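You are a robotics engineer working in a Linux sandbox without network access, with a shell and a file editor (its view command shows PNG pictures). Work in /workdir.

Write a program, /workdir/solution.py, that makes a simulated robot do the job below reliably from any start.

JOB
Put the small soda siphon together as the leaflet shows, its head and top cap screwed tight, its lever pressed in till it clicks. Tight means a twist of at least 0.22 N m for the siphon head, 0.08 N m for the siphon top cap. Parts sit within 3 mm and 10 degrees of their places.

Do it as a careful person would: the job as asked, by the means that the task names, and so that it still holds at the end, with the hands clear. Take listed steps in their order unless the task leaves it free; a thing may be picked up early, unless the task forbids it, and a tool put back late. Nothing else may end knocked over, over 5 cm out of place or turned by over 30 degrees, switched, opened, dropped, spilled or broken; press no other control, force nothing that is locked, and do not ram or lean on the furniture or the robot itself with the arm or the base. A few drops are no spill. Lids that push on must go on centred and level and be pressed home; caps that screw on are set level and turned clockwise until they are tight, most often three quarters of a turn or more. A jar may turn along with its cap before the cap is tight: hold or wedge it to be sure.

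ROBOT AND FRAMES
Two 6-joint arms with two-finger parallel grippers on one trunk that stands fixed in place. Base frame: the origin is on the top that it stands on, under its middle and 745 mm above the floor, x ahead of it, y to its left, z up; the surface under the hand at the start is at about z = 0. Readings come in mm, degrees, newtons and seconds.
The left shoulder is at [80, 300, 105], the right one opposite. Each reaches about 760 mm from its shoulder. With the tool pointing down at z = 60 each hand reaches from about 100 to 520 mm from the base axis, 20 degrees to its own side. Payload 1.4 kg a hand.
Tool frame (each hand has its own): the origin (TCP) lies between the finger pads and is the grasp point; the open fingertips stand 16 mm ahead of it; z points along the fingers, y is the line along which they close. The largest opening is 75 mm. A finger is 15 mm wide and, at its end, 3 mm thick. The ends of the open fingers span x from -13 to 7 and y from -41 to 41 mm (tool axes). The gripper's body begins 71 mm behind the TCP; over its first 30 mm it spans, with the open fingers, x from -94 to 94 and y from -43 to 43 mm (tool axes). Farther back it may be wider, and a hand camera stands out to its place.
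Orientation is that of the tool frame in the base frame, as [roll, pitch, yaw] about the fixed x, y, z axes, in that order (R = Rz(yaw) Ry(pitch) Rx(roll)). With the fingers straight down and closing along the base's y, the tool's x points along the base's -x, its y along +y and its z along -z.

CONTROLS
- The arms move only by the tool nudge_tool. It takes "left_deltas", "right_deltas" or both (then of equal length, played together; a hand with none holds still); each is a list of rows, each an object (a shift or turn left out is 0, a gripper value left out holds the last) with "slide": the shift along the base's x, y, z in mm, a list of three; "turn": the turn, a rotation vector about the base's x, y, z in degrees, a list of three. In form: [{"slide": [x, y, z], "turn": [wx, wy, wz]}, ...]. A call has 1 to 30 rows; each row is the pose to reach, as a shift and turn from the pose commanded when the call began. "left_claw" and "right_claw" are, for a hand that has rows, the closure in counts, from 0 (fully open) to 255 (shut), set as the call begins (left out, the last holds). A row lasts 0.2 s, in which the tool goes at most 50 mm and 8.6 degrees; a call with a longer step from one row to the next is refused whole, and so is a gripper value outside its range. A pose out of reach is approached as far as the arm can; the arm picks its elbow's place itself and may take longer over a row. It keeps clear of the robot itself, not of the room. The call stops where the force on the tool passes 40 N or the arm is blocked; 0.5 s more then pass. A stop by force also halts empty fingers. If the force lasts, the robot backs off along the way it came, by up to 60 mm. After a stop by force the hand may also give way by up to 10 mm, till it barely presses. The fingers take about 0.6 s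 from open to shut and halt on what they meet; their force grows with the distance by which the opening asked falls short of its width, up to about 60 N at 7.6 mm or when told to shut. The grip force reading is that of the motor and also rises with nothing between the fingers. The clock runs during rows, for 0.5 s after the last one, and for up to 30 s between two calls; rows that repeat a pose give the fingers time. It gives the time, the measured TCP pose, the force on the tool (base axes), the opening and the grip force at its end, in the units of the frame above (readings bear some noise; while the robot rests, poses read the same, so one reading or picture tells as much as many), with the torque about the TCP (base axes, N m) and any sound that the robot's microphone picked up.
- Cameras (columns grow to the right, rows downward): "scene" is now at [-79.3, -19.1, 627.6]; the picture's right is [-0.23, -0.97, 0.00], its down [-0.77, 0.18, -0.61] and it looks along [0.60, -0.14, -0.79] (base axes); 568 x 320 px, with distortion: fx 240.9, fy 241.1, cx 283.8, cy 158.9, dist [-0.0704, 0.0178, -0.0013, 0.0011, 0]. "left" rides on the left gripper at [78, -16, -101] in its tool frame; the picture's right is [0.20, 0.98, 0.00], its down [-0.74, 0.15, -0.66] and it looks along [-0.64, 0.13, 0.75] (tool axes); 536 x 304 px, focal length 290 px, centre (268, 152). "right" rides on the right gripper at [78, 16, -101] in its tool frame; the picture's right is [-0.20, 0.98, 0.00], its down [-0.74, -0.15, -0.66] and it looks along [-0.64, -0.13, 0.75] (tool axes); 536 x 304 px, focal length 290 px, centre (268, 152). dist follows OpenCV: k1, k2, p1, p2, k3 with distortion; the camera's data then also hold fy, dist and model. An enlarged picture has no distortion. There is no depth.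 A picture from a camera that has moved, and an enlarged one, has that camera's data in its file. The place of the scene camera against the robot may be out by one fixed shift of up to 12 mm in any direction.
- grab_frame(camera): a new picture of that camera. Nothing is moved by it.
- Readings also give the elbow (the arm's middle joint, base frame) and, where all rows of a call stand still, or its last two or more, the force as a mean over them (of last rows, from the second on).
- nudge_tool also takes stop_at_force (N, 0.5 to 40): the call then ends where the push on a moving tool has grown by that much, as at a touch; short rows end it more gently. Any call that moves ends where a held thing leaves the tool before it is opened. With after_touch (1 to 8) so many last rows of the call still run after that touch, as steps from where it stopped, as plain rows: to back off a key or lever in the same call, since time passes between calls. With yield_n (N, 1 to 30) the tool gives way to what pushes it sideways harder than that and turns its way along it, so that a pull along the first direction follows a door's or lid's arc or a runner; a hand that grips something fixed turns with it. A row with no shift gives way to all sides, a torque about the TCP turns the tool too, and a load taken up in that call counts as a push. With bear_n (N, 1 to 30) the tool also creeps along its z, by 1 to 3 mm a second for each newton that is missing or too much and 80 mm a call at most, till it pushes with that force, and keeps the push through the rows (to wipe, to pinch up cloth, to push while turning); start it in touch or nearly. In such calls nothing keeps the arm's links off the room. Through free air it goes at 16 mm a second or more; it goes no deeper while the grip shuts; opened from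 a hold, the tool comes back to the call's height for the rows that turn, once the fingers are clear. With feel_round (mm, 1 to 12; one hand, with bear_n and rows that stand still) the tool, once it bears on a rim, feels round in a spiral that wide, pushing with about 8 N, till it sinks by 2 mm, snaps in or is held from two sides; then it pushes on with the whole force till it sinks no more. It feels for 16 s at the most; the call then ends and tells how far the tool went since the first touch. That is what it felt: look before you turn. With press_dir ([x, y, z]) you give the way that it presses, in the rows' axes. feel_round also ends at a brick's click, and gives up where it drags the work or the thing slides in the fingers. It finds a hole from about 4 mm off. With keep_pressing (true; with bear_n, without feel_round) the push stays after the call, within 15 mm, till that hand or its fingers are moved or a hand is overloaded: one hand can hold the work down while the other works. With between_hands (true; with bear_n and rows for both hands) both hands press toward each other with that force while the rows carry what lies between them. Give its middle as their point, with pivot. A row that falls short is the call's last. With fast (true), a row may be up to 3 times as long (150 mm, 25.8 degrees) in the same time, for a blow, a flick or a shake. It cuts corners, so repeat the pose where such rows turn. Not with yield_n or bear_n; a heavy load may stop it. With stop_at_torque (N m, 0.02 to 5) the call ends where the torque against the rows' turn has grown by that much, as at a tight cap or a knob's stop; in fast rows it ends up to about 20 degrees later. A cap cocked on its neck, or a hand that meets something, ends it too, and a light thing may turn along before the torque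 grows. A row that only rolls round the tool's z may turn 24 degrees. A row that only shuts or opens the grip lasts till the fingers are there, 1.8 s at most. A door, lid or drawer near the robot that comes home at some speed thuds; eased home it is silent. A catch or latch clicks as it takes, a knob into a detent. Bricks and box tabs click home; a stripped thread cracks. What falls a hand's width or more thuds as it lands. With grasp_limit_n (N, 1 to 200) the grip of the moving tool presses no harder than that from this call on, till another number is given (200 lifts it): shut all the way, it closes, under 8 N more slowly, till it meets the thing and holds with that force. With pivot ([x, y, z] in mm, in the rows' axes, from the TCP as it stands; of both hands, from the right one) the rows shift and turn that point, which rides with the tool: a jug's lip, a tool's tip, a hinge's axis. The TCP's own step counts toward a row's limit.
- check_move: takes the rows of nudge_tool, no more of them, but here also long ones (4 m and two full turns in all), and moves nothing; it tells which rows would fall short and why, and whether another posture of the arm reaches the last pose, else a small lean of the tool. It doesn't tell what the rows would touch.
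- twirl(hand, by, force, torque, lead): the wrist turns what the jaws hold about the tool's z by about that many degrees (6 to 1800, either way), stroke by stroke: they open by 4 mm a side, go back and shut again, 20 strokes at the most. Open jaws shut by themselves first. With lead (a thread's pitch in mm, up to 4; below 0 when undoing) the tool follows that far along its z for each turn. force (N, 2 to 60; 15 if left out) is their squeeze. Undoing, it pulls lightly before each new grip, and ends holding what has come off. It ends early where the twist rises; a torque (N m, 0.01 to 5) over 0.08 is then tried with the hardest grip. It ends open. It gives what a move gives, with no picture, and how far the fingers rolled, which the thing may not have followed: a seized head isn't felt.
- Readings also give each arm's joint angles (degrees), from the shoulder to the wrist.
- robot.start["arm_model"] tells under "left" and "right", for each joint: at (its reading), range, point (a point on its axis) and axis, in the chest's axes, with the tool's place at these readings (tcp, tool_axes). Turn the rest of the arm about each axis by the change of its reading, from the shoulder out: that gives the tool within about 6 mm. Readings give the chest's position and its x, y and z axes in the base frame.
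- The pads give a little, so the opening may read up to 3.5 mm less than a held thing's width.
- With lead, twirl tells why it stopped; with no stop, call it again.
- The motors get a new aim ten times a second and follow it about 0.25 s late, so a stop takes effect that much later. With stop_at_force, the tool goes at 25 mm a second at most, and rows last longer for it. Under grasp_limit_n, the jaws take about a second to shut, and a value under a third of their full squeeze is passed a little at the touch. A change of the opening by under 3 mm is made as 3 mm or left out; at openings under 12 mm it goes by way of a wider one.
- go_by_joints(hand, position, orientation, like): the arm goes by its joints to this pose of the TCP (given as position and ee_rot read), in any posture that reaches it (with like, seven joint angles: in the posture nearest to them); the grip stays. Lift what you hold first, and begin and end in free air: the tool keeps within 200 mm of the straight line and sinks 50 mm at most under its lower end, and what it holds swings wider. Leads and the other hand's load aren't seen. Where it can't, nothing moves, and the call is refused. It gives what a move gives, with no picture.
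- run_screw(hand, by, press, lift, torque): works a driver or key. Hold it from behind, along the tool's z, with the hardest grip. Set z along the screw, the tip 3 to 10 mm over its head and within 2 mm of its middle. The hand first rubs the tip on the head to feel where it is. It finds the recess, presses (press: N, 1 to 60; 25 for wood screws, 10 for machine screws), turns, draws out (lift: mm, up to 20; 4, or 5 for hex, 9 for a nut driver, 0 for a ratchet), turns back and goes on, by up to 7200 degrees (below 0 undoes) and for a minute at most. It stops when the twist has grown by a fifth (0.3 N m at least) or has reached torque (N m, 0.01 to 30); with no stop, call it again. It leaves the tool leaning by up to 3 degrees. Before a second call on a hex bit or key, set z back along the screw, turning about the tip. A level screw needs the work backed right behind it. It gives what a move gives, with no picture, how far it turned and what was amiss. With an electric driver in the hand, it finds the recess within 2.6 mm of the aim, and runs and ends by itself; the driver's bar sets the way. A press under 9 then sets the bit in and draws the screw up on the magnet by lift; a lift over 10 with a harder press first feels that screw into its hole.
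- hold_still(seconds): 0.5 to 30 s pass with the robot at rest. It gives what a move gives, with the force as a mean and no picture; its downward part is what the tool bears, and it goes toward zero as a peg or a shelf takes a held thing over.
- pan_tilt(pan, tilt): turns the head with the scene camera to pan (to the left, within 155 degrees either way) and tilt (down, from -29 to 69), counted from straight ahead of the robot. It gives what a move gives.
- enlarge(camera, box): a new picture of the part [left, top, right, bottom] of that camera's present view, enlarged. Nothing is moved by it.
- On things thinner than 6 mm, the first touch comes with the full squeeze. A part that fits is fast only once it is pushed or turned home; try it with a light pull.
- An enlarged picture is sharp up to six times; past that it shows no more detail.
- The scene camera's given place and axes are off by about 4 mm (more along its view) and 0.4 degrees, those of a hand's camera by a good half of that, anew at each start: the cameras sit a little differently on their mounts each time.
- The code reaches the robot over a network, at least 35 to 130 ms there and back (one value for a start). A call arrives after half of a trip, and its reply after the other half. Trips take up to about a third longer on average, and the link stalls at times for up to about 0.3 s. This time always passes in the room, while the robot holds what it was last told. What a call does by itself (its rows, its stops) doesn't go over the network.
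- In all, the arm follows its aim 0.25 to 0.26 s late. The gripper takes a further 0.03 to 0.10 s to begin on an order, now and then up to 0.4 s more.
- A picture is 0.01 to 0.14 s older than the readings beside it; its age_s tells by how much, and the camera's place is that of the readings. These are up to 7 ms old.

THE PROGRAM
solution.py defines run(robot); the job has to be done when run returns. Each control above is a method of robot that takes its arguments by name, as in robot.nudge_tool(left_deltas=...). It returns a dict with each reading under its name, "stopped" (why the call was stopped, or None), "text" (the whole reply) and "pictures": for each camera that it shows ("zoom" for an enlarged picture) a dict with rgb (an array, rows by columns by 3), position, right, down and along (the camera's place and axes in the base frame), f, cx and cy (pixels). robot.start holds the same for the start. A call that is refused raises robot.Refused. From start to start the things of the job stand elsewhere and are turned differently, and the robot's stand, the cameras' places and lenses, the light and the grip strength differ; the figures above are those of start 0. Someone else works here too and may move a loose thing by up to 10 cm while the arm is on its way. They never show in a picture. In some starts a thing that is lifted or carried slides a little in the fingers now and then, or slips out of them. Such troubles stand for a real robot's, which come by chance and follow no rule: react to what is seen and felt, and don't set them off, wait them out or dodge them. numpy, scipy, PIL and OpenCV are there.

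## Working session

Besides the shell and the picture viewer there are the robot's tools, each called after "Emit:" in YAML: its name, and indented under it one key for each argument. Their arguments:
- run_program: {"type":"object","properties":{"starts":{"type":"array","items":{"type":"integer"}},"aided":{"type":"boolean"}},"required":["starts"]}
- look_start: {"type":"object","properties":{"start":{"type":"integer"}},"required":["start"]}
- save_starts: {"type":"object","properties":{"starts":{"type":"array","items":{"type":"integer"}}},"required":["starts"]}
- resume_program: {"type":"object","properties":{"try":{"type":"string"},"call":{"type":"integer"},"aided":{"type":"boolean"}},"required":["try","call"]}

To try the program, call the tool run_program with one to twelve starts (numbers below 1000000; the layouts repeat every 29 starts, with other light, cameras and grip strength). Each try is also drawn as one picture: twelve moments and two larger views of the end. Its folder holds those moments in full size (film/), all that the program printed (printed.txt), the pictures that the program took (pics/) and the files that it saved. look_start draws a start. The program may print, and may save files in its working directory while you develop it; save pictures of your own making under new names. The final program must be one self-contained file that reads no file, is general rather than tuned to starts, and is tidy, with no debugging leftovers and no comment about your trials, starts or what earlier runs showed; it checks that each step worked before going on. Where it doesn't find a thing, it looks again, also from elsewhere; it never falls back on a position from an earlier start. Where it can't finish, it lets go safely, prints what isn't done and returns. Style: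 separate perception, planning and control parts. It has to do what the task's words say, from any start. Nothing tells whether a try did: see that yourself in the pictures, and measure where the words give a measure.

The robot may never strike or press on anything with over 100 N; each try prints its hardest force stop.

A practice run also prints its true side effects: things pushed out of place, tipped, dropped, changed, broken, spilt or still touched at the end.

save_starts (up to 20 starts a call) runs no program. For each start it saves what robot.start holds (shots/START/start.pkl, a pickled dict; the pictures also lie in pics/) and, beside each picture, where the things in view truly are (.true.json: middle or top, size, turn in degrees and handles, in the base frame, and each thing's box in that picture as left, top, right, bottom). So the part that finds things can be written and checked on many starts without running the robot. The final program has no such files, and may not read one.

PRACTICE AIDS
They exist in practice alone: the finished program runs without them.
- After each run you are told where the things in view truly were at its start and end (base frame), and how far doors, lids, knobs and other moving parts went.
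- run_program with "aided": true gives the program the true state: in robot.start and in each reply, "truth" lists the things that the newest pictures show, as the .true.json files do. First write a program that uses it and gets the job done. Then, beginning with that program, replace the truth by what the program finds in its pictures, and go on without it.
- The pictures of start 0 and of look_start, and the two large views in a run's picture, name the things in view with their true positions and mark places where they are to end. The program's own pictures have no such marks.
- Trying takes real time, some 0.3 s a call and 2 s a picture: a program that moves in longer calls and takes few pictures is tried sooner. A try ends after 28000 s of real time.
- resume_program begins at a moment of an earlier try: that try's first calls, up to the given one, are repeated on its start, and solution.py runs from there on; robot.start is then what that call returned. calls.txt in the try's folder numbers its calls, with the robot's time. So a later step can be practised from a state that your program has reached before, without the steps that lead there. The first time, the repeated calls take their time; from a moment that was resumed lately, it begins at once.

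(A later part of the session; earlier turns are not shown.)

```bash
cd /workdir && cat src/c_parts.py | sed -n 20,200p; cat src/d_vision.py
```

```text
    return Shape([ring, box(6, 21, -2.45, 2.45, 0, 5), Block(*ends, 0.6)], (22, 0, 4))


_HUB = Lathe([(0, 25, 0), (15.3, 25, 0), (15.3, 1.2, 1), (16.3, 0, 0.6), (20, 0, 1), (20, 30, 1), (13, 33, 0.7),
              (13, 59, 1), (8.7, 59, 0.8), (8, 58, 0.4), (8, 34, 0), (0, 34, 0)])
SHAPES = {
    'bottle': Shape([Lathe([(0, 0, 0), (31, 0, 0.3), (33, 3, 0), (33, 121, 0), (28.8, 137, 0), (14.1, 156.6, 0), (14.1, 172, 0),
                            (14.9, 172, 1), (14.9, 183.5, 0.7), (14.3, 185, 0.5), (9.3, 185, 0.4), (9, 160, 0), (0, 160, 0)])],
                    (0, 0, 178)),
    'seal': Shape([Lathe([(4.5, 0, 0), (8.5, 0, 1), (8.5, 6, 0), (14, 6, 1), (14, 11, 1), (5.6, 11, 0.7), (4.5, 10, 1)])], (0, 0, 8)),
    'tube': Shape([Lathe([(0, 0, 0), (2.8, 0, 1), (4, 4, 0), (4, 165, 0), (10.8, 165, 1), (10.8, 168, 1), (6, 168, 0.5), (6, 175, 0.5),
                          (5, 176, 0.5), (0, 176, 0)])], (0, 0, 168)),
    'head': _spout(_HUB),
    'hub': Shape([_HUB], (0, 0, 35)),
    'spout': Group([(_spout(), np.eye(4))], [(_spout(_HUB), np.eye(4))], (0, 0, 35)),
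    'plunger': Shape([Lathe([(0, 0, 0), (6.8, 0, 1), (6.8, 3, 0), (7, 3, 1), (7, 12.2, 1), (2.55, 12.2, 0.5), (2.55, 37.1, 0.5),
                             (1.7, 38, 0.5), (0, 38, 0)])], (0, 0, 15)),
    'lever': _lever(),
    'spring': Shape([Coil(5.3, 0.75, [(0, 0.75), (0.75, 1.05), (5.2, 13.95), (5.95, 14.25)])], (0, 0, 7.5)),
    'spring hull': Shape([Lathe([(0, 0, 0), (6, 0, 0), (6, 15, 0), (0, 15, 0)])], (0, 0, 7.5)),
    'cap': Shape([Lathe([(0, 0, 0), (17, 0, 1), (17, 23.2, 1), (12, 25.7, 0), (6, 27.4, 0), (0, 28, 0)])], (0, 0, 14)),
    'stand': Shape([Lathe([(0, 0, 0), (40, 0, 1), (40, 10, 0.5), (38, 12, 0.5), (21, 12, 0.5), (21, 50, 1), (5, 50, 0.5)])], (0, 0, 25)),
}


def finger_shape(opening, edges=False):
    """Both fingers in the tool's frame: as a cover for what lies behind them, or with the edges that their camera sees."""
    solids, lines = [], []
    for s in (-1, 1):
        def at(x, out, z):
            return x, s * (opening / 2 + out), z

        def section(back, z, inner, outer):
            return [at(back, inner, z), at(6.3, inner, z), at(6.3, outer, z), at(back, outer, z)]
        if edges:
            outer = [at(5.85, 2.75, 14.3), at(5.85, 7.5, -12.2), at(5.9, 25.1, -54.3), at(5.9, 25.1, -62.2)]
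            lines += list(zip(outer, outer[1:]))
            if opening > 40:
                lines += [(at(5.85, -0.4, 14.3), at(-7.7, 0, 14.3)), (at(-7.7, 0, 14.3), at(-42, 1.65, -25.7))]
        else:
            middle = section(-31, -12, 0.5, 8.2)
            solids += [Block(section(-7.7, 15, -0.4, 3.2), middle, 0), Block(middle, section(-75, -62, 2.5, 29), 0)]
    return Shape(solids or [box(0, 1, 0, 1, -200, -199, 0)], (0, 0, -5), lines=lines)


def _stack(radius, low, high, step=None):
    heights = np.linspace(low, high, max(2, int((high - low) / (step or 0.8 * radius)) + 2))
    return [(0, 0, z, radius) for z in heights]


def _wreath(radius, size, z, count=8):
    return [(*(radius - size) * direction(360 * k / count)[:2], z, size) for k in range(count)]


def _rest(height, tilt=0.0, roll=0.0):
    return pose((0, 0, height), rot_y(tilt) @ rot_z(roll))


class Body:
    """How a thing looks and lies: the balls that cover it, its tint against the table, its area in view and its resting poses.
    The first of these are the usual ones; from the awkward last ones it cannot be picked up for fitting."""

    def __init__(self, name, balls, tint, area, rests, centre, usual=1, awkward=0):
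        self.name, self.shape, self.balls = name, SHAPES[name], np.array(balls, float)
        self.tint, self.area, self.rests, self.centre = np.array(tint), area, rests, np.array(centre, float)
        self.usual, self.unusual = rests[:usual], rests[usual:]
        self.handy = self.unusual if name == 'tube' else rests[:len(rests) - awkward]
        self.round, self.vivid = name not in ('head', 'lever'), norm(tint) > 0.3
        self.radius = float(np.max(np.linalg.norm(self.balls[:, :3] - self.centre, axis=1) + self.balls[:, 3]))


BODIES = {body.name: body for body in [
    Body('bottle', _stack(34, 30, 118, 15) + _wreath(34, 12, 11) + [(0, 0, 140, 22)] + _stack(15.5, 160, 172) + _wreath(15.5, 6, 180, 6),
         tint=(-1.0, 0.14), area=8000, rests=[_rest(0)], centre=(0, 0, 80)),
    Body('stand', _wreath(40, 7, 6, 16) + _wreath(28, 9, 6) + _wreath(21, 10, 22, 6) + _wreath(21, 10, 42, 6),
         tint=(0.42, 0.07), area=4500, rests=[_rest(0)], centre=(0, 0, 18)),
    Body('tube', _stack(4.5, 4.5, 160, 8) + [(0, 0, 167, 11)],
         tint=(-0.17, 0), area=1500, rests=[_rest(12), _rest(3.8, 87.6)], centre=(0, 0, 100)),
    Body('head', _wreath(20.5, 9, 8) + _wreath(20.5, 9, 23) + _stack(13.5, 36, 47) + _wreath(13.5, 5, 55, 6)
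         + [(26, 0, 26.5, 5), (35, 0, 27.5, 5), (44, 0, 28, 5), (49, 0, 22, 5), (53.5, 0, 14.5, 5.5)],
         tint=(-0.25, 0), area=2000, centre=(3, 0, 25), usual=4, awkward=1,
         rests=[_rest(26.5, 103.6, 69), _rest(26.5, 103.6, -69), _rest(20, 89.5, 73), _rest(20, 89.5, -73), _rest(0), _rest(59, 180)]),
    Body('cap', _wreath(17.3, 8, 7.5) + _wreath(17.3, 8, 18) + [(0, 0, 17, 11)],
         tint=(0.8, -0.44), area=1200, rests=[_rest(0), _rest(17, 90), _rest(28, 180)], centre=(0, 0, 14), awkward=1),
    Body('lever', _wreath(7.2, 3, 2.5, 5) + [(11, 0, 2.5, 3.5), (17, 0, 2.5, 3.5)] + [(x, 0, 6.5, 7.5) for x in (26, 35, 44, 54)],
         tint=(0.8, -0.44), area=750, centre=(31, 0, 6), awkward=3,
         rests=[_rest(0), _rest(6.9, 90, 90), _rest(6.9, 90, -90), _rest(6.7, 173.6, 180)]),
    Body('seal', _wreath(14, 4, 7.5) + [(0, 0, 5.5, 5.5)],
         tint=(0.77, -0.21), area=550, rests=[_rest(0), _rest(14, 90), _rest(11, 180)], centre=(0, 0, 7), awkward=2),
    Body('plunger', [(0, 0, 6.5, 7.5)] + _stack(3, 15, 35, 5),
         tint=(0.97, 0.3), area=300, rests=[_rest(0), _rest(7, 90), _rest(9, 100)], centre=(0, 0, 13)),
    Body('spring', _wreath(7, 2.5, 2.5, 6) + _wreath(7, 2.5, 7.5, 6) + _wreath(7, 2.5, 12.5, 6),
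         tint=(-0.2, 0), area=170, rests=[_rest(0), _rest(6, 90)], centre=(0, 0, 7.5)),
]}


class Part:
    """How a part is handled. Its grip point meets the tool's point depth. Heights are those of its foot on the standing
    bottle: its seat in the end, the narrow gates that it passes on the way down, where it is released, and its berth after that.
    The fingers may point so steeply against its axis, and close along a line with so much of its x, y and z."""

    def __init__(self, name, width, grip, depth, squeeze, leans=(), seat=0.0, gates=(), release=0.0, **more):
        self.name, self.body = name, BODIES[name]
        self.width, self.grip, self.depth = width, np.array(grip, float), np.array(depth, float)
        self.squeeze, self.leans, self.seat, self.gates, self.release = squeeze, leans, seat, gates, release
        self.opening = more.get('opening', min(75.0, width + 22.0))
        self.standoff, self.lift = more.get('standoff', 50.0), more.get('lift', 25.0)
        self.steepest, self.slant = more.get('steepest', 110), more.get('slant', (1, 1, 0.05))
        self.weight, self.pitch, self.firm = (more.get(key, 0.0) for key in ('weight', 'pitch', 'firm'))
        self.berth = release if self.pitch else seat


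PARTS = {part.name: part for part in [
    Part('bottle', 66, (0, 0, 106), (-1, 0, 5), 50, (60, 68, 76), weight=3.8, standoff=70, lift=20),
    Part('seal', 28, (0, 0, 9.2), (2, 0, 12.5), 15, (26, 32, 38), seat=179, gates=(185,), release=181.5),
    Part('tube', 21.6, (0, 0, 166.5), (0, 0, 9), 30, (70, 76, 64), seat=25, gates=(190,), release=35, lift=60),
    Part('head', 26, (0, 0, 49), (-1, 0, 8), 58, (40, 50, 60), seat=172.5, gates=(201, 190), release=181, weight=0.7, pitch=3, firm=0.25, opening=44),
    Part('plunger', 5.1, (0, 0, 33.5), (1, 0, 10.5), 20, (36, 41, 47), seat=205, gates=(231.5,), release=209),
    Part('lever', 13.2, (30, 0, 8), (1, 0, 12), 45, (36, 41, 47), seat=218, gates=(243, 231.5), release=222, slant=(0.05, 1, 0.05)),
    Part('spring', 12, (0, 0, 12), (1.5, 0, 11.5), 12, (36, 41, 47), seat=223, gates=(243,), release=227),
    Part('cap', 34, (0, 0, 21), (-1, 0, 7), 20, (38, 44, 52), seat=224, gates=(243, 231.5), release=228.5, pitch=1.5, firm=0.19, opening=50),
]}
SPARE_GRIPS = [
    Part('bottle', 29.8, (0, 0, 175), (-1, 0, 6), 50, (45, 30, 60, 15), weight=3.8, lift=20),
    Part('seal', 28, (0, 0, 6), (2, 0, 12.5), 15, opening=40, steepest=180),
    *[Part('tube', 8, (0, 0, z), (1, 0, 11), 30, opening=24, steepest=180) for z in (60, 105, 150)],
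    Part('head', 40, (0, 0, 9), (-1, 0, 8), 45, opening=58, steepest=180, weight=0.7),
    Part('plunger', 14, (0, 0, 7), (1, 0, 11), 20, opening=26, steepest=180),
    Part('lever', 14, (0, 0, 4), (1, 0, 13), 30, opening=25, slant=(0.3, 1, 0.15)),
    Part('lever', 12.5, (45, 0, 6), (1, 0, 12), 45, opening=26, steepest=180, slant=(0.05, 1, 1)),
    Part('lever', 5, (11, 0, 2.5), (1, 0, 13), 30, opening=20, steepest=180, slant=(0.05, 1, 1)),
    Part('lever', 59, (26, 0, 3), (1, 0, 13), 20, opening=75, steepest=180, slant=(1, 0.05, 0.15)),
    Part('spring', 12, (0, 0, 9), (1.5, 0, 11.5), 12, opening=23, steepest=180),
    Part('cap', 34, (0, 0, 10), (-1, 0, 9), 20, opening=46, steepest=180),
]
COVERED = {'head': ('seal', 'tube'), 'cap': ('plunger', 'spring')}
WITH_PLAY = {'lever': 'lever', 'spring': 'spring hull'}
ORDER = ('seal', 'tube', 'head', 'plunger', 'lever', 'spring', 'cap')


# =====================================================================================
# Perception: fitting shapes to the edges in pictures
# =====================================================================================

TONES = np.array([[0.3, 0.5, 0.2], [1.1, -1.1, 0.0], [0.65, 0.65, -1.3]], np.float32).T
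TINTS = np.array([[1, 0, -1], [-0.5, 1, -0.5]], np.float32).T
CIRCLE = np.array([direction(angle) for angle in range(0, 360, 30)])


class View:
    """A picture with its camera. The camera's frame has x to the right, y down and z along the view."""

    def __init__(self, picture, frame=None):
        self.rgb = np.ascontiguousarray(picture['rgb'])
        self.frame = self.given_frame(picture) if frame is None else frame
        self.f = np.array([picture['f'], picture.get('fy', picture['f'])], float)
        self.centre = np.array([picture['cx'], picture['cy']], float) - 0.5
        self.dist = np.array(picture['dist'], float) if picture.get('dist') is not None else None
        self.size = np.array(self.rgb.shape[1::-1])
        self.covers = []
        self._tone = {}

    @staticmethod
    def given_frame(picture):
        u, _, vt = np.linalg.svd(np.array([picture['right'], picture['down'], picture['along']], float).T)
        return pose(picture['position'], u @ vt)

    @property
    def eye(self):
        return self.frame[:3, 3]

    def project(self, points):
        p = (np.asarray(points, float) - self.eye) @ self.frame[:3, :3]
        xy = p[..., :2] / np.maximum(p[..., 2:], 1.0)
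        if self.dist is not None:
            k1, k2, p1, p2, k3 = self.dist
            x, y = xy[..., 0], xy[..., 1]
            r2 = np.minimum(x * x + y * y, 4.0)
            scale = 1 + r2 * (k1 + r2 * (k2 + r2 * k3))
            xy = np.stack([x * scale + 2 * p1 * x * y + p2 * (r2 + 2 * x * x),
                           y * scale + p1 * (r2 + 2 * y * y) + 2 * p2 * x * y], -1)
        return xy * self.f + self.centre

    def ray(self, pixel):
        xy = (np.asarray(pixel, float) - self.centre) / self.f
        if self.dist is not None:
            xy = cv2.undistortPoints(xy.reshape(1, 1, 2), np.eye(3), self.dist).ravel()
        return unit(self.frame[:3, :3] @ np.append(xy, 1.0))

    def on_level(self, pixel, height):
        d = self.ray(pixel)
        return self.eye + d * (height - self.eye[2]) / min(d[2], -1e-3)

    def depth(self, point):
        return float((point - self.eye) @ self.frame[:3, 2])

    def scale(self, point):
        """Pixels to the millimetre."""
        return self.f[0] / max(self.depth(point), 20.0)

    def holds(self, pixels, border=3):
        return np.all((pixels >= border) & (pixels <= self.size - 1 - border), -1)

    def smooth(self, blur):
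        if blur not in self._tone:
            self._tone[blur] = cv2.GaussianBlur(self.rgb.astype(np.float32), (0, 0), blur) + 25.0
        return self._tone[blur]

    def tone(self, blur):
        """Brightness and two colour differences, all relative, so that the exposure matters little."""
        return np.log(self.smooth(blur)) @ TONES

    def tints(self, blur):
        """How warm and how green each pixel is."""
        return np.log(self.smooth(blur) - 15) @ TINTS

    def sample(self, picture, points):
        """A picture's values, in this view, at some points."""
        pixels = self.project(points).astype(np.float32)
        values = cv2.remap(picture, pixels if pixels.ndim == 3 else pixels[None], None, cv2.INTER_LINEAR)
        return values if pixels.ndim == 3 else values[0]

    def shadow(self, balls, grow):
        """The pixels that some balls cover, grown by so many millimetres."""
        mask = np.zeros(self.size[::-1], np.uint8)
        for ball in balls:
            if self.depth(ball[:3]) > ball[3] and angle_between(ball[:3] - self.eye, self.frame[:3, 2]) < 62:
                rim = self.project(ball[:3] + (ball[3] + grow) * CIRCLE @ align(EZ, ball[:3] - self.eye).T)
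                cv2.fillConvexPoly(mask, np.round(rim).astype(np.int32), 1)
        return mask > 0


class Edges:
    """The edges of a shape that one view should show."""

    def __init__(self, view, shape, T, spacing=5.0, covers=()):
        step = max(spacing / view.scale(apply(T, shape.middle)), 0.25)
        points, tangents, weights = shape.edges(apply(inv(T), view.eye), step)
        world = apply(T, points)
        keep = view.holds(view.project(world)) & ((world - view.eye) @ view.frame[:3, 2] > 5)
        for cover, where in list(covers) + view.covers:
            back = inv(where)
            if keep.any():
                keep[keep] = ~cover.hides(apply(back, world[keep]), apply(back, view.eye))
        self.view, self.points, self.tangents, self.weights = view, points[keep], tangents[keep], weights[keep]

    def __len__(self):
        return len(self.points)

    def pixels(self, T):
        """Where the edge points lie in the picture, and the normals there."""
        at = self.view.project(apply(T, self.points))
        along = self.view.project(apply(T, self.points + 0.05 * self.tangents)) - at
        along /= np.maximum(np.linalg.norm(along, axis=1)[:, None], 1e-9)
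        return at, np.c_[-along[:, 1], along[:, 0]]

    def search(self, T, reach):
        """Along each normal: the offset of the likeliest edge in the picture, and how clear that edge is."""
        at, normals = self.pixels(T)
        steps = np.arange(-math.ceil(reach) - 1.0, math.ceil(reach) + 1.01, 0.5)
        picture = self.view.smooth(0.8 if reach < 5 else 1.2)
        profile = 0
        for slide in (-2.0, 0.0, 2.0):
            grid = (at + slide * np.c_[normals[:, 1], -normals[:, 0]])[:, None] + steps[None, :, None] * normals[:, None]
            profile = profile + cv2.remap(picture, grid.astype(np.float32), None, cv2.INTER_LINEAR, borderMode=cv2.BORDER_REPLICATE) / 3
        slope = np.linalg.norm(((profile[:, 2:] - profile[:, :-2]) / profile.mean(1, keepdims=True)) @ TONES, axis=2)
        peak = (slope[:, 1:-1] >= slope[:, :-2]) & (slope[:, 1:-1] > slope[:, 2:])
        clear = slope[:, 1:-1] ** 2 / (slope[:, 1:-1] ** 2 + 0.035 ** 2)
        best = np.argmax(peak * np.sqrt(slope[:, 1:-1]) * clear * np.exp(-(steps[2:-2] / reach) ** 2), 1)
        i = np.arange(len(at))
        a, b, c = slope[i, best], slope[i, best + 1], slope[i, best + 2]
        offset = steps[2:-2][best] + 0.25 * np.clip((a - c) / np.minimum(a - 2 * b + c, -1e-9), -1, 1)
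        return at + offset[:, None] * normals, normals, clear[i, best] * peak[i, best]


class Fit:
    """A fitted pose, with the share of its edges that were found and its covariance (shift, turn)."""

    def __init__(self, T, score=0.0, count=0, covariance=None):
        self.T, self.score, self.count = T, score, count
        self.covariance = np.eye(6) * 1e4 if covariance is None else covariance

    @property
    def position(self):
        return self.T[:3, 3]

    @property
    def axis(self):
        return self.T[:3, 2]


def stiffness(shift=10.0, lean=5.0, spin=10.0, axis=EZ, rise=None):
    """The weight of a guess at a pose, from its spread across and along an axis."""
    along = np.outer(axis, axis)
    across = np.eye(3) - along
    K = np.zeros((6, 6))
    K[:3, :3] = across / shift ** 2 + along / (shift if rise is None else rise) ** 2
    K[3:, 3:] = across / lean ** 2 + along / spin ** 2
    return K


def refine(views, shape, start, guess=None, K=None, reaches=(8, 5, 3, 2, 1.5), covers=()):
    """Move a shape till its edges lie on those of the pictures. The guess, with its weight K, steadies it."""
    T = start.copy()
    guess = start if guess is None else guess
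    K = stiffness() if K is None else K
    H = K
    for reach in reaches:
        edges = [e for e in (Edges(v, shape, T, covers=covers) for v in views) if len(e) > 3]
        if not edges:
            return Fit(T)
        for _ in range(2):
            marks = [e.search(T, reach) for e in edges]
            for _ in range(3):
                middle = apply(T, shape.middle)
                H = K.copy()
                g = K @ np.r_[apply(guess, shape.middle) - middle, rotvec(guess[:3, :3] @ T[:3, :3].T)]
                for e, (target, normals, clear) in zip(edges, marks):
                    world = apply(T, e.points)
                    at = e.view.project(world)
                    miss = ((target - at) * normals).sum(1)
                    push = np.stack([((e.view.project(world + 0.01 * d) - at) * normals).sum(1) * 100 for d in np.eye(3)], 1)
                    J = np.c_[push, np.radians(np.cross(world - middle, push))]
                    spread = 0.3 * reach
                    w = e.weights * clear / (1 + (miss / spread) ** 2) ** 2 / (spread + 0.5) ** 2
                    H += (J.T * w) @ J
                    g += J.T @ (w * miss)
                step = np.linalg.solve(H, g)
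                T = shifted(turned(T, rot(step[3:]), middle), step[:3])
    score, count = judge(views, shape, T, covers)
    return Fit(T, score, count, np.linalg.inv(H))


def judge(views, shape, T, covers=()):
    """The share of a shape's edges that the pictures show in their places, and the number looked for."""
    found = total = 0.0
    for e in (Edges(v, shape, T, covers=covers) for v in views):
        if len(e):
            target, normals, clear = e.search(T, 3.0)
            miss = ((target - e.pixels(T)[0]) * normals).sum(1)
            found += float((e.weights * clear * np.exp(-(miss / 1.3) ** 2)).sum())
            total += float(e.weights.sum())
    return found / max(total, 8.0), total


def direction_maps(view, shrink):
    """For eight directions: how much like an edge across that direction each pixel of the shrunk picture is."""
    key = ('directions', shrink)
    if key not in view._tone:
        tone = cv2.resize(view.tone(0.8 if shrink < 2 else 1.2), None, fx=1 / shrink, fy=1 / shrink, interpolation=cv2.INTER_AREA)
        gx, gy = (cv2.Sobel(tone, cv2.CV_32F, *d, scale=1 / 8) for d in ((1, 0), (0, 1)))
        xx, yy, xy = (gx * gx).sum(2), (gy * gy).sum(2), (gx * gy).sum(2)
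        maps = []
        for a in np.arange(8) * np.pi / 8:
            across = (xx - yy) * math.cos(2 * a) + 2 * xy * math.sin(2 * a)
            likeness = np.maximum(across / (xx + yy + 0.035 ** 2), 0) ** 1.5
            maps.append(cv2.GaussianBlur(cv2.dilate(likeness.astype(np.float32), np.ones((2, 2), np.uint8)), (0, 0), 0.8))
        view._tone[key] = maps
    return view._tone[key]


def slide_search(view, shape, T, reach, shrink=2, covers=(), keep=2):
    """Slide a shape's edges over the picture by up to reach millimetres; gives the best (score, pose) pairs."""
    edges = Edges(view, shape, T, spacing=3.0 * shrink, covers=covers)
    if len(edges) < 8:
        return []
    middle = apply(T, shape.middle)
    n = min(int(reach * view.scale(middle) / shrink) + 1, 150)
    maps = [cv2.copyMakeBorder(m, n + 1, n + 1, n + 1, n + 1, cv2.BORDER_CONSTANT, value=0.15) for m in direction_maps(view, shrink)]
    at, normals = edges.pixels(T)
    bins = np.round(np.arctan2(normals[:, 1], normals[:, 0]) * 8 / np.pi).astype(int) % 8
    total = np.zeros((2 * n + 1, 2 * n + 1), np.float32)
    for (x, y), b, w in zip(np.round((at + 0.5) / shrink).astype(int), bins, edges.weights):
        total += np.float32(w) * maps[b][y + 1:y + 2 * n + 2, x + 1:x + 2 * n + 2]
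    total /= edges.weights.sum()
    found = []
    for _ in range(keep):
        y, x = np.unravel_index(np.argmax(total), total.shape)
        ray = view.ray(view.project(middle) + shrink * np.array([x - n, y - n]))
        found.append((float(total[y, x]), shifted(T, view.eye + ray * norm(middle - view.eye) - middle)))
        total[max(y - 3, 0):y + 4, max(x - 3, 0):x + 4] = 0
    return found


def locate(views, shape, guesses, reach, K, covers=(), tries=4, shrink=2):
    """Find a shape near any of the guessed poses. The first view is searched, and all of them fit it."""
    starts = [(score, T, guess) for guess in guesses for score, T in slide_search(views[0], shape, guess, reach, shrink, covers)]
    starts.sort(key=lambda s: -s[0])
    fits = [refine(views, shape, T, guess, K, covers=covers) for _, T, guess in starts[:tries]]
    return max(fits, key=lambda f: f.score, default=Fit(guesses[0]))


def spin_search(views, shape, T):
    """Turn a shape about its z. Gives the best fit if no other turn comes near it, or else None."""
    def glimpse(view, T):
        shrink = int(np.clip(round(0.8 * view.scale(apply(T, shape.middle))), 2, 5))
        edges = Edges(view, shape, T, spacing=2.0 * shrink)
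        if not len(edges):
            return 0.0
        at, normals = edges.pixels(T)
        x, y = (at / shrink).astype(int).T
        bins = np.round(np.arctan2(normals[:, 1], normals[:, 0]) * 8 / np.pi).astype(int) % 8
        return float(edges.weights @ (np.array(direction_maps(view, shrink))[bins, y, x] - 0.25))

    def evidence(fit):
        return fit.count * (fit.score - 0.3)

    poses = [T @ pose(rotation=rot_z(turn)) for turn in range(0, 360, 2)]
    glimpses = np.array([sum(glimpse(view, T) for view in views) for T in poses])
    peaks = np.flatnonzero(glimpses == ndimage.maximum_filter1d(glimpses, 15, mode='wrap'))
    fits = [refine(views, shape, poses[k], K=stiffness(0.15, 0.3, 4)) for k in peaks[np.argsort(-glimpses[peaks])[:4]]]
    best, second = sorted(fits + [Fit(T)], key=evidence, reverse=True)[:2]
    print('   spin', [(round(heading(f.T[:3, 0]), 1), round(evidence(f)), round(f.score, 2), round(float(f.covariance[5, 5]) ** 0.5, 2)) for f in fits])  # dev
    return best if evidence(best) > 5 + 1.5 * max(evidence(second), 0) else None
```

```bash
cd /workdir && cat src/e_calib.py src/f_scene.py
```

```text
# =====================================================================================
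# Perception: where the hands truly are, learnt from things that stand on the table
# =====================================================================================

class ArmModel:
    """The errors of an arm's readings: six joint offsets, then a shift and a turn each of its base and of its tool."""

    MEAN = np.array([-0.15, 0.9, -0.2, 0, 0, 0, 0, 0, -3, -0.1, -0.8, -0.1, -0.9, 0.2, -2.5, 0, 0.4, 0])
    SPREAD = np.array([0.4, 0.5, 0.4, 2.5, 2.5, 2.5, 12, 12, 12, 0.4, 0.3, 0.3, 0.7, 0.7, 0.7, 0.25, 0.25, 0.25])

    def __init__(self, side, values=MEAN):
        self.side = side
        self.set(values.copy())

    def set(self, values):
        self.values, self.offsets = values, values[:6]
        self.base = shifted(turned(np.eye(4), rot(values[9:12]), ARM_BASE[self.side]), values[6:9])
        self.tool = pose(values[12:15], rot(values[15:18]))

    def true_pose(self, joints):
        return self.base @ forward(self.side, joints + self.offsets) @ self.tool

    def joints_for(self, T):
        """The joint readings at which the hand truly has this pose, or None."""
        joints = inverse(self.side, inv(self.base) @ T @ inv(self.tool))
        return None if joints is None else joints - self.offsets

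    def predict(self, joints, point, axis):
        """Where a point and a direction of the tool's frame truly are, and how these depend on the errors."""
        shoulder, elbow, pitch, wrist, tool = (self.base @ F for F in joint_frames(self.side, joints + self.offsets))
        T = tool @ self.tool
        foot = ARM_BASE[self.side] + self.values[6:9]
        point, axis = apply(T, point), T[:3, :3] @ axis
        hinges = [(self.base[:3, 2], foot)] + [(F[:3, 1], F[:3, 3]) for F in (shoulder, elbow, pitch)]
        hinges += [(wrist[:3, 0], wrist[:3, 3]), (wrist[:3, 2], wrist[:3, 3])]
        hinges += [(a, foot) for a in np.eye(3)] + [(a, T[:3, 3]) for a in T[:3, :3].T]
        axes, centres = (np.array(c) for c in zip(*hinges))
        turns = np.c_[np.radians(np.cross(axes, point - centres)), np.cross(axes, axis)[:, :2]]
        shifts = np.c_[np.vstack([np.eye(3), tool[:3, :3].T]), np.zeros((6, 2))]
        return np.r_[point, np.degrees(axis[:2])], np.vstack([turns[:6], shifts[:3], turns[6:9], shifts[3:], turns[9:]]).T


class Calibration:
    """Both arms' errors, fitted to all sightings of landmarks: upright things of known height that have not moved."""

    FLOOR = np.diag(np.array([0.35, 0.35, 0.3, 0.2, 0.2]) ** 2)
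    TILT = np.array([[1, 0, 0, 0, 0, 0], [0, 1, 0, 0, 0, 0], [0, 0, 1, 0, 0, 0], [0, 0, 0, 0, 1, 0], [0, 0, 0, -1, 0, 0]], float)
    COLUMNS = {'left': slice(0, 18), 'right': slice(18, 36)}

    def __init__(self):
        self.models = {side: ArmModel(side) for side in SIDES}
        self.landmarks, self.sightings = [], []
        self.covariance = None
        for side in SIDES:
            usual = pose((400, ARM_BASE[side][1], 110), hand_rotation(0, 0))
            mark = self.new_landmark(usual[:2, 3] + (-1.2, 0), 2.0)
            self.sightings.append((side, inverse(side, usual), np.zeros(3), -EZ, usual[2, 3] - 4, mark, np.diag([0.3, 0.3, 0.3, 0, 0])))
        self.solve(3)

    def new_landmark(self, place, spread=25.0):
        self.landmarks.append({'place': np.array(place[:2], float), 'first': np.array(place[:2], float), 'spread': spread})
        return len(self.landmarks) - 1

    def _linearise(self, side, joints, point, axis, height, mark):
        seen, slopes = self.models[side].predict(joints, point, axis)
        J = np.zeros((5, 36 + 2 * len(self.landmarks)))
        J[:, self.COLUMNS[side]] = slopes
        J[:2, 36 + 2 * mark:38 + 2 * mark] = -np.eye(2)
        return seen - np.r_[self.landmarks[mark]['place'], height, 0, 0], J

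    def solve(self, rounds=2):
        spread = np.r_[ArmModel.SPREAD, ArmModel.SPREAD, np.repeat([m['spread'] for m in self.landmarks], 2)]
        for _ in range(rounds):
            away = [self.models[side].values - ArmModel.MEAN for side in SIDES] + [m['place'] - m['first'] for m in self.landmarks]
            H, g = np.diag(spread ** -2), -np.concatenate(away) / spread ** 2
            for n, (*sighting, weight) in enumerate(self.sightings):
                miss, J = self._linearise(*sighting)
                if n < len(self.sightings) - 1 or _ > 0:
                    weight = weight / (1 + miss @ weight @ miss / 16)
                H += J.T @ weight @ J
                g -= J.T @ weight @ miss
            self.covariance = np.linalg.inv(H)
            step = self.covariance @ g
            for side in SIDES:
                self.models[side].set(self.models[side].values + step[self.COLUMNS[side]])
            for mark, move in zip(self.landmarks, step[36:].reshape(-1, 2)):
                mark['place'] += move

    def add(self, side, joints, fit, middle, mark):
        """Learn from a fit of a standing thing. Gives its landmark: the old one, a new one if it moved, None if it is not standing."""
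        back = inv(self.models[side].true_pose(joints))
        place = apply(fit.T, middle)
        sighting = side, joints, apply(back, place), back[:3, :3] @ fit.axis, middle[2]
        noise = self.TILT @ fit.covariance @ self.TILT.T * 4 + self.FLOOR
        for fresh in ([] if mark is None else [False]) + [True]:
            if fresh:
                mark = self.new_landmark(place)
                self.solve(1)
            miss, J = self._linearise(*sighting, mark)
            if miss @ np.linalg.solve(J @ self.covariance @ J.T + noise, miss) < 45:
                self.sightings.append((*sighting, mark, np.linalg.inv(noise)))
                self.solve()
                return mark
        return None

    def doubt(self, side, joints):
        """The standard errors of the TCP's place (mm) and of its lean (degrees)."""
        slopes = self.models[side].predict(joints, np.zeros(3), self.models[side].true_pose(joints)[2, :3])[1]
        columns = self.COLUMNS[side]
        variance = np.diag(slopes @ self.covariance[columns, columns] @ slopes.T)
        return math.sqrt(variance[:3].sum()), math.sqrt(variance[3:].sum())


# =====================================================================================
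# Perception: what is known of the table and the things on it
# =====================================================================================

def disc(radius):
    return cv2.getStructuringElement(cv2.MORPH_ELLIPSE, (2 * radius + 1, 2 * radius + 1))


class Ground:
    """A map of the table. What is neither bare top nor beyond an open edge counts as clutter of some height."""

    CELL, CORNER, SIZE = 5.0, np.array([-300.0, -900.0]), (290, 370)
    CLUTTER_HEIGHT = 300.0

    def __init__(self):
        cells = np.stack(np.meshgrid(*map(np.arange, self.SIZE), indexing='ij'), -1)
        self.points = np.dstack([self.CORNER + self.CELL * cells, np.zeros(self.SIZE)])
        self.ahead = (np.abs(self.points[..., 0] - 270) < 130) & (np.abs(self.points[..., 1]) < 200)
        self.bare = np.zeros(self.SIZE, bool)
        self.inset, self.room, self.walls = None, None, []

    def lookup(self, grid, points):
        cells = np.moveaxis((np.asarray(points)[..., :2] - self.CORNER) / self.CELL, -1, 0)
        return ndimage.map_coordinates(grid, cells.reshape(2, -1), order=1, mode='nearest').reshape(cells.shape[1:])

    def distance(self, p):
        return np.maximum(self.lookup(self.room, p), p[..., 2] - self.CLUTTER_HEIGHT)

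    def _signed(self, mask):
        return self.CELL * (ndimage.distance_transform_edt(mask) - ndimage.distance_transform_edt(~mask))

    def learn(self, view):
        """Add the bare top that a wide view shows, and find the table's edges."""
        seen = view.holds(view.project(self.points))
        warmth = view.sample(view.tints(0.8), self.points)[..., 0]
        warm = seen & (warmth > np.median(warmth[seen & self.ahead]) - 0.12)
        labels, _ = ndimage.label(cv2.morphologyEx(warm.astype(np.uint8), cv2.MORPH_OPEN, disc(3)))
        self.bare |= labels == 1 + np.argmax(np.bincount(labels[self.ahead], minlength=2)[1:])
        closed = cv2.morphologyEx(self.bare.astype(np.uint8), cv2.MORPH_CLOSE, disc(10))
        free = self.bare | (cv2.erode(closed, disc(5)) > 0) | (self.points[..., 0] < 40)
        for base in ARM_BASE.values():
            free |= np.linalg.norm(self.points[..., :2] - base[:2], axis=2) < 120
        self.walls, hull = [], cv2.convexHull(np.argwhere(self.bare).astype(np.int32))
        for plane, shade in self._edges(hull, np.where(seen, view.sample(view.tone(0.8), self.points)[..., 0], np.nan)):
            if shade < -0.22:
                self.walls.append(plane)
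            else:
                free |= self.points @ plane[:3] + plane[3] < 25
        free = cv2.morphologyEx(free.astype(np.uint8), cv2.MORPH_CLOSE, disc(5)) > 0
        top = cv2.fillConvexPoly(np.zeros(self.SIZE, np.uint8), hull[..., ::-1].copy(), 1) > 0
        self.room, self.inset = self._signed(free), self._signed(np.pad((top & free)[1:-1, 1:-1], 1))

    def _edges(self, hull, brightness):
        """The table's long straight edges as planes that face inward, each with the shade beyond it, which shows a wall."""
        hull = cv2.approxPolyDP(hull, 2.5, True)[:, 0]
        corners = np.c_[self.CORNER + self.CELL * hull, np.zeros(len(hull))]
        for a, b in zip(corners, np.roll(corners, 1, 0)):
            inward = unit(cross(EZ, b - a))
            inward *= np.sign(inward @ (corners.mean(0) - a))
            points = a + _spaced(norm(b - a), 10)[:, None] * (b - a)
            points = points[self.lookup(self.bare.astype(float), points + 20 * inward) > 0.5]
            shade = self.lookup(brightness, points - 15 * inward) - self.lookup(brightness, points - 70 * inward)
            if np.isfinite(shade).sum() >= 28:
                yield np.append(inward, -inward @ a), np.nanmedian(shade)


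class Thing:
    """A thing as last seen: its pose T on the table, or in_hand in the tool's frame, and how far off that may be.
    It is dim while a find awaits a close look, suspect if it may be gone, and tumbled if it may lie any way up.
    While it is lost, the arms still keep clear of its former pose."""

    def __init__(self, body):
        self.body, self.name, self.shape, self.part = body, body.name, body.shape, PARTS.get(body.name)
        self.T = self.former = self.in_hand = self.landmark = self.scene_ray = None
        self.doubt, self.decoys = 0.0, []
        self.dim = self.suspect = self.tumbled = self.oriented = False

    @property
    def standing(self):
        return self.T[2, 2] > 0.98

    @property
    def centre(self):
        return apply(self.T, self.body.centre)

    def place(self, T, doubt):
        self.T, self.doubt, self.former, self.scene_ray, self.suspect = T, doubt, None, None, False

    def lose(self):
        if self.dim and self.T is not None:
            self.decoys.append(self.centre)
        else:
            self.former = self.T
        self.T = self.landmark = self.scene_ray = None
        self.shape, self.suspect, self.oriented, self.tumbled = self.body.shape, False, False, True


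def settled(body, T):
    """T laid on the table in the nearest of the body's resting poses."""
    if body.round:
        rest = min(body.rests, key=lambda rest: abs(rest[2, 2] - T[2, 2]))
        up = rest[2, :3] if abs(rest[2, 2]) > 0.99 else rot_z(heading(T[2, :3]) - heading(rest[2, :3])) @ rest[2, :3]
    else:
        rest = max(body.rests, key=lambda rest: rest[2, :3] @ T[2, :3])
        up = rest[2, :3]
    centre = apply(T, body.centre)
    return shifted(turned(T, align(T[:3, :3] @ up, EZ), centre), EZ * (apply(rest, body.centre) - centre)[2])


class World:
    """The table, the things, and the parts that have been fitted, each with its pose on the bottle."""

    def __init__(self):
        self.ground = Ground()
        self.things = {name: Thing(body) for name, body in BODIES.items()}
        self.bottle = self.things['bottle']
        self.fitted = {}

    def loose(self):
        return [thing for thing in self.things.values() if thing.T is not None and thing.name not in self.fitted]

    def obstacles(self, ignore=()):
        """The balls of each thing on the table, lost ones too, with a margin for the doubt about its place."""
        poses = [(thing, thing.former if thing.T is None else thing.T) for thing in self.things.values() if thing.name not in ignore]
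        return [(moved_balls(T, self.own_balls(thing)), thing.doubt / 3) for thing, T in poses if T is not None]

    def supposing(self, name, T):
        """A copy to plan in, with one thing elsewhere."""
        twin = copy.copy(self)
        twin.things = {key: copy.copy(thing) for key, thing in self.things.items()}
        twin.bottle = twin.things['bottle']
        twin.things[name].place(T, 2.0)
        return twin

    def fit(self, thing, T):
        """Take down that a part sits on the siphon at about a pose. The bottle's own x follows the spout."""
        if thing.name == 'head':
            self.bottle.T = pose(self.bottle.T[:3, 3], rot_z(heading(T[:3, 0])))
        thing.T = thing.former = thing.landmark = thing.scene_ray = None
        spin = 180 if thing.name == 'lever' else heading(T[:3, 0]) - heading(self.bottle.T[:3, 0])
        self.fitted[thing.name] = pose((0, 0, max(T[2, 3], thing.part.seat)), rot_z(spin))

    def unfit(self, thing):
        del self.fitted[thing.name]
        thing.lose()

    def members(self):
        return {'bottle': np.eye(4), **self.fitted}

    def siphon_shape(self, without=None):
        """The siphon as it looks now, with only those edges whose places are certain."""
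        hidden = [without] + [name for cover, names in COVERED.items() if cover in self.fitted for name in names]
        shown = {name: T for name, T in self.members().items() if name not in hidden}
        covers = [(SHAPES[hull], shown.pop(name)) for name, hull in WITH_PLAY.items() if name in shown]
        members = [(SHAPES['hub' if name == 'head' and not self.bottle.oriented else name], T) for name, T in shown.items()]
        top = max(T[2, 3] + BODIES[name].balls[:, 2].max() for name, T in shown.items() if name != 'plunger')
        return Group(members, covers, (0, 0, top - 3))

    def own_balls(self, thing):
        """The balls that cover a thing, in its own frame. The bottle has those of its parts, too."""
        if thing is self.bottle:
            return np.vstack([moved_balls(T, BODIES[name].balls) for name, T in self.members().items()])
        return thing.body.balls

    def balls_of(self, thing):
        return moved_balls(thing.T, self.own_balls(thing))
```

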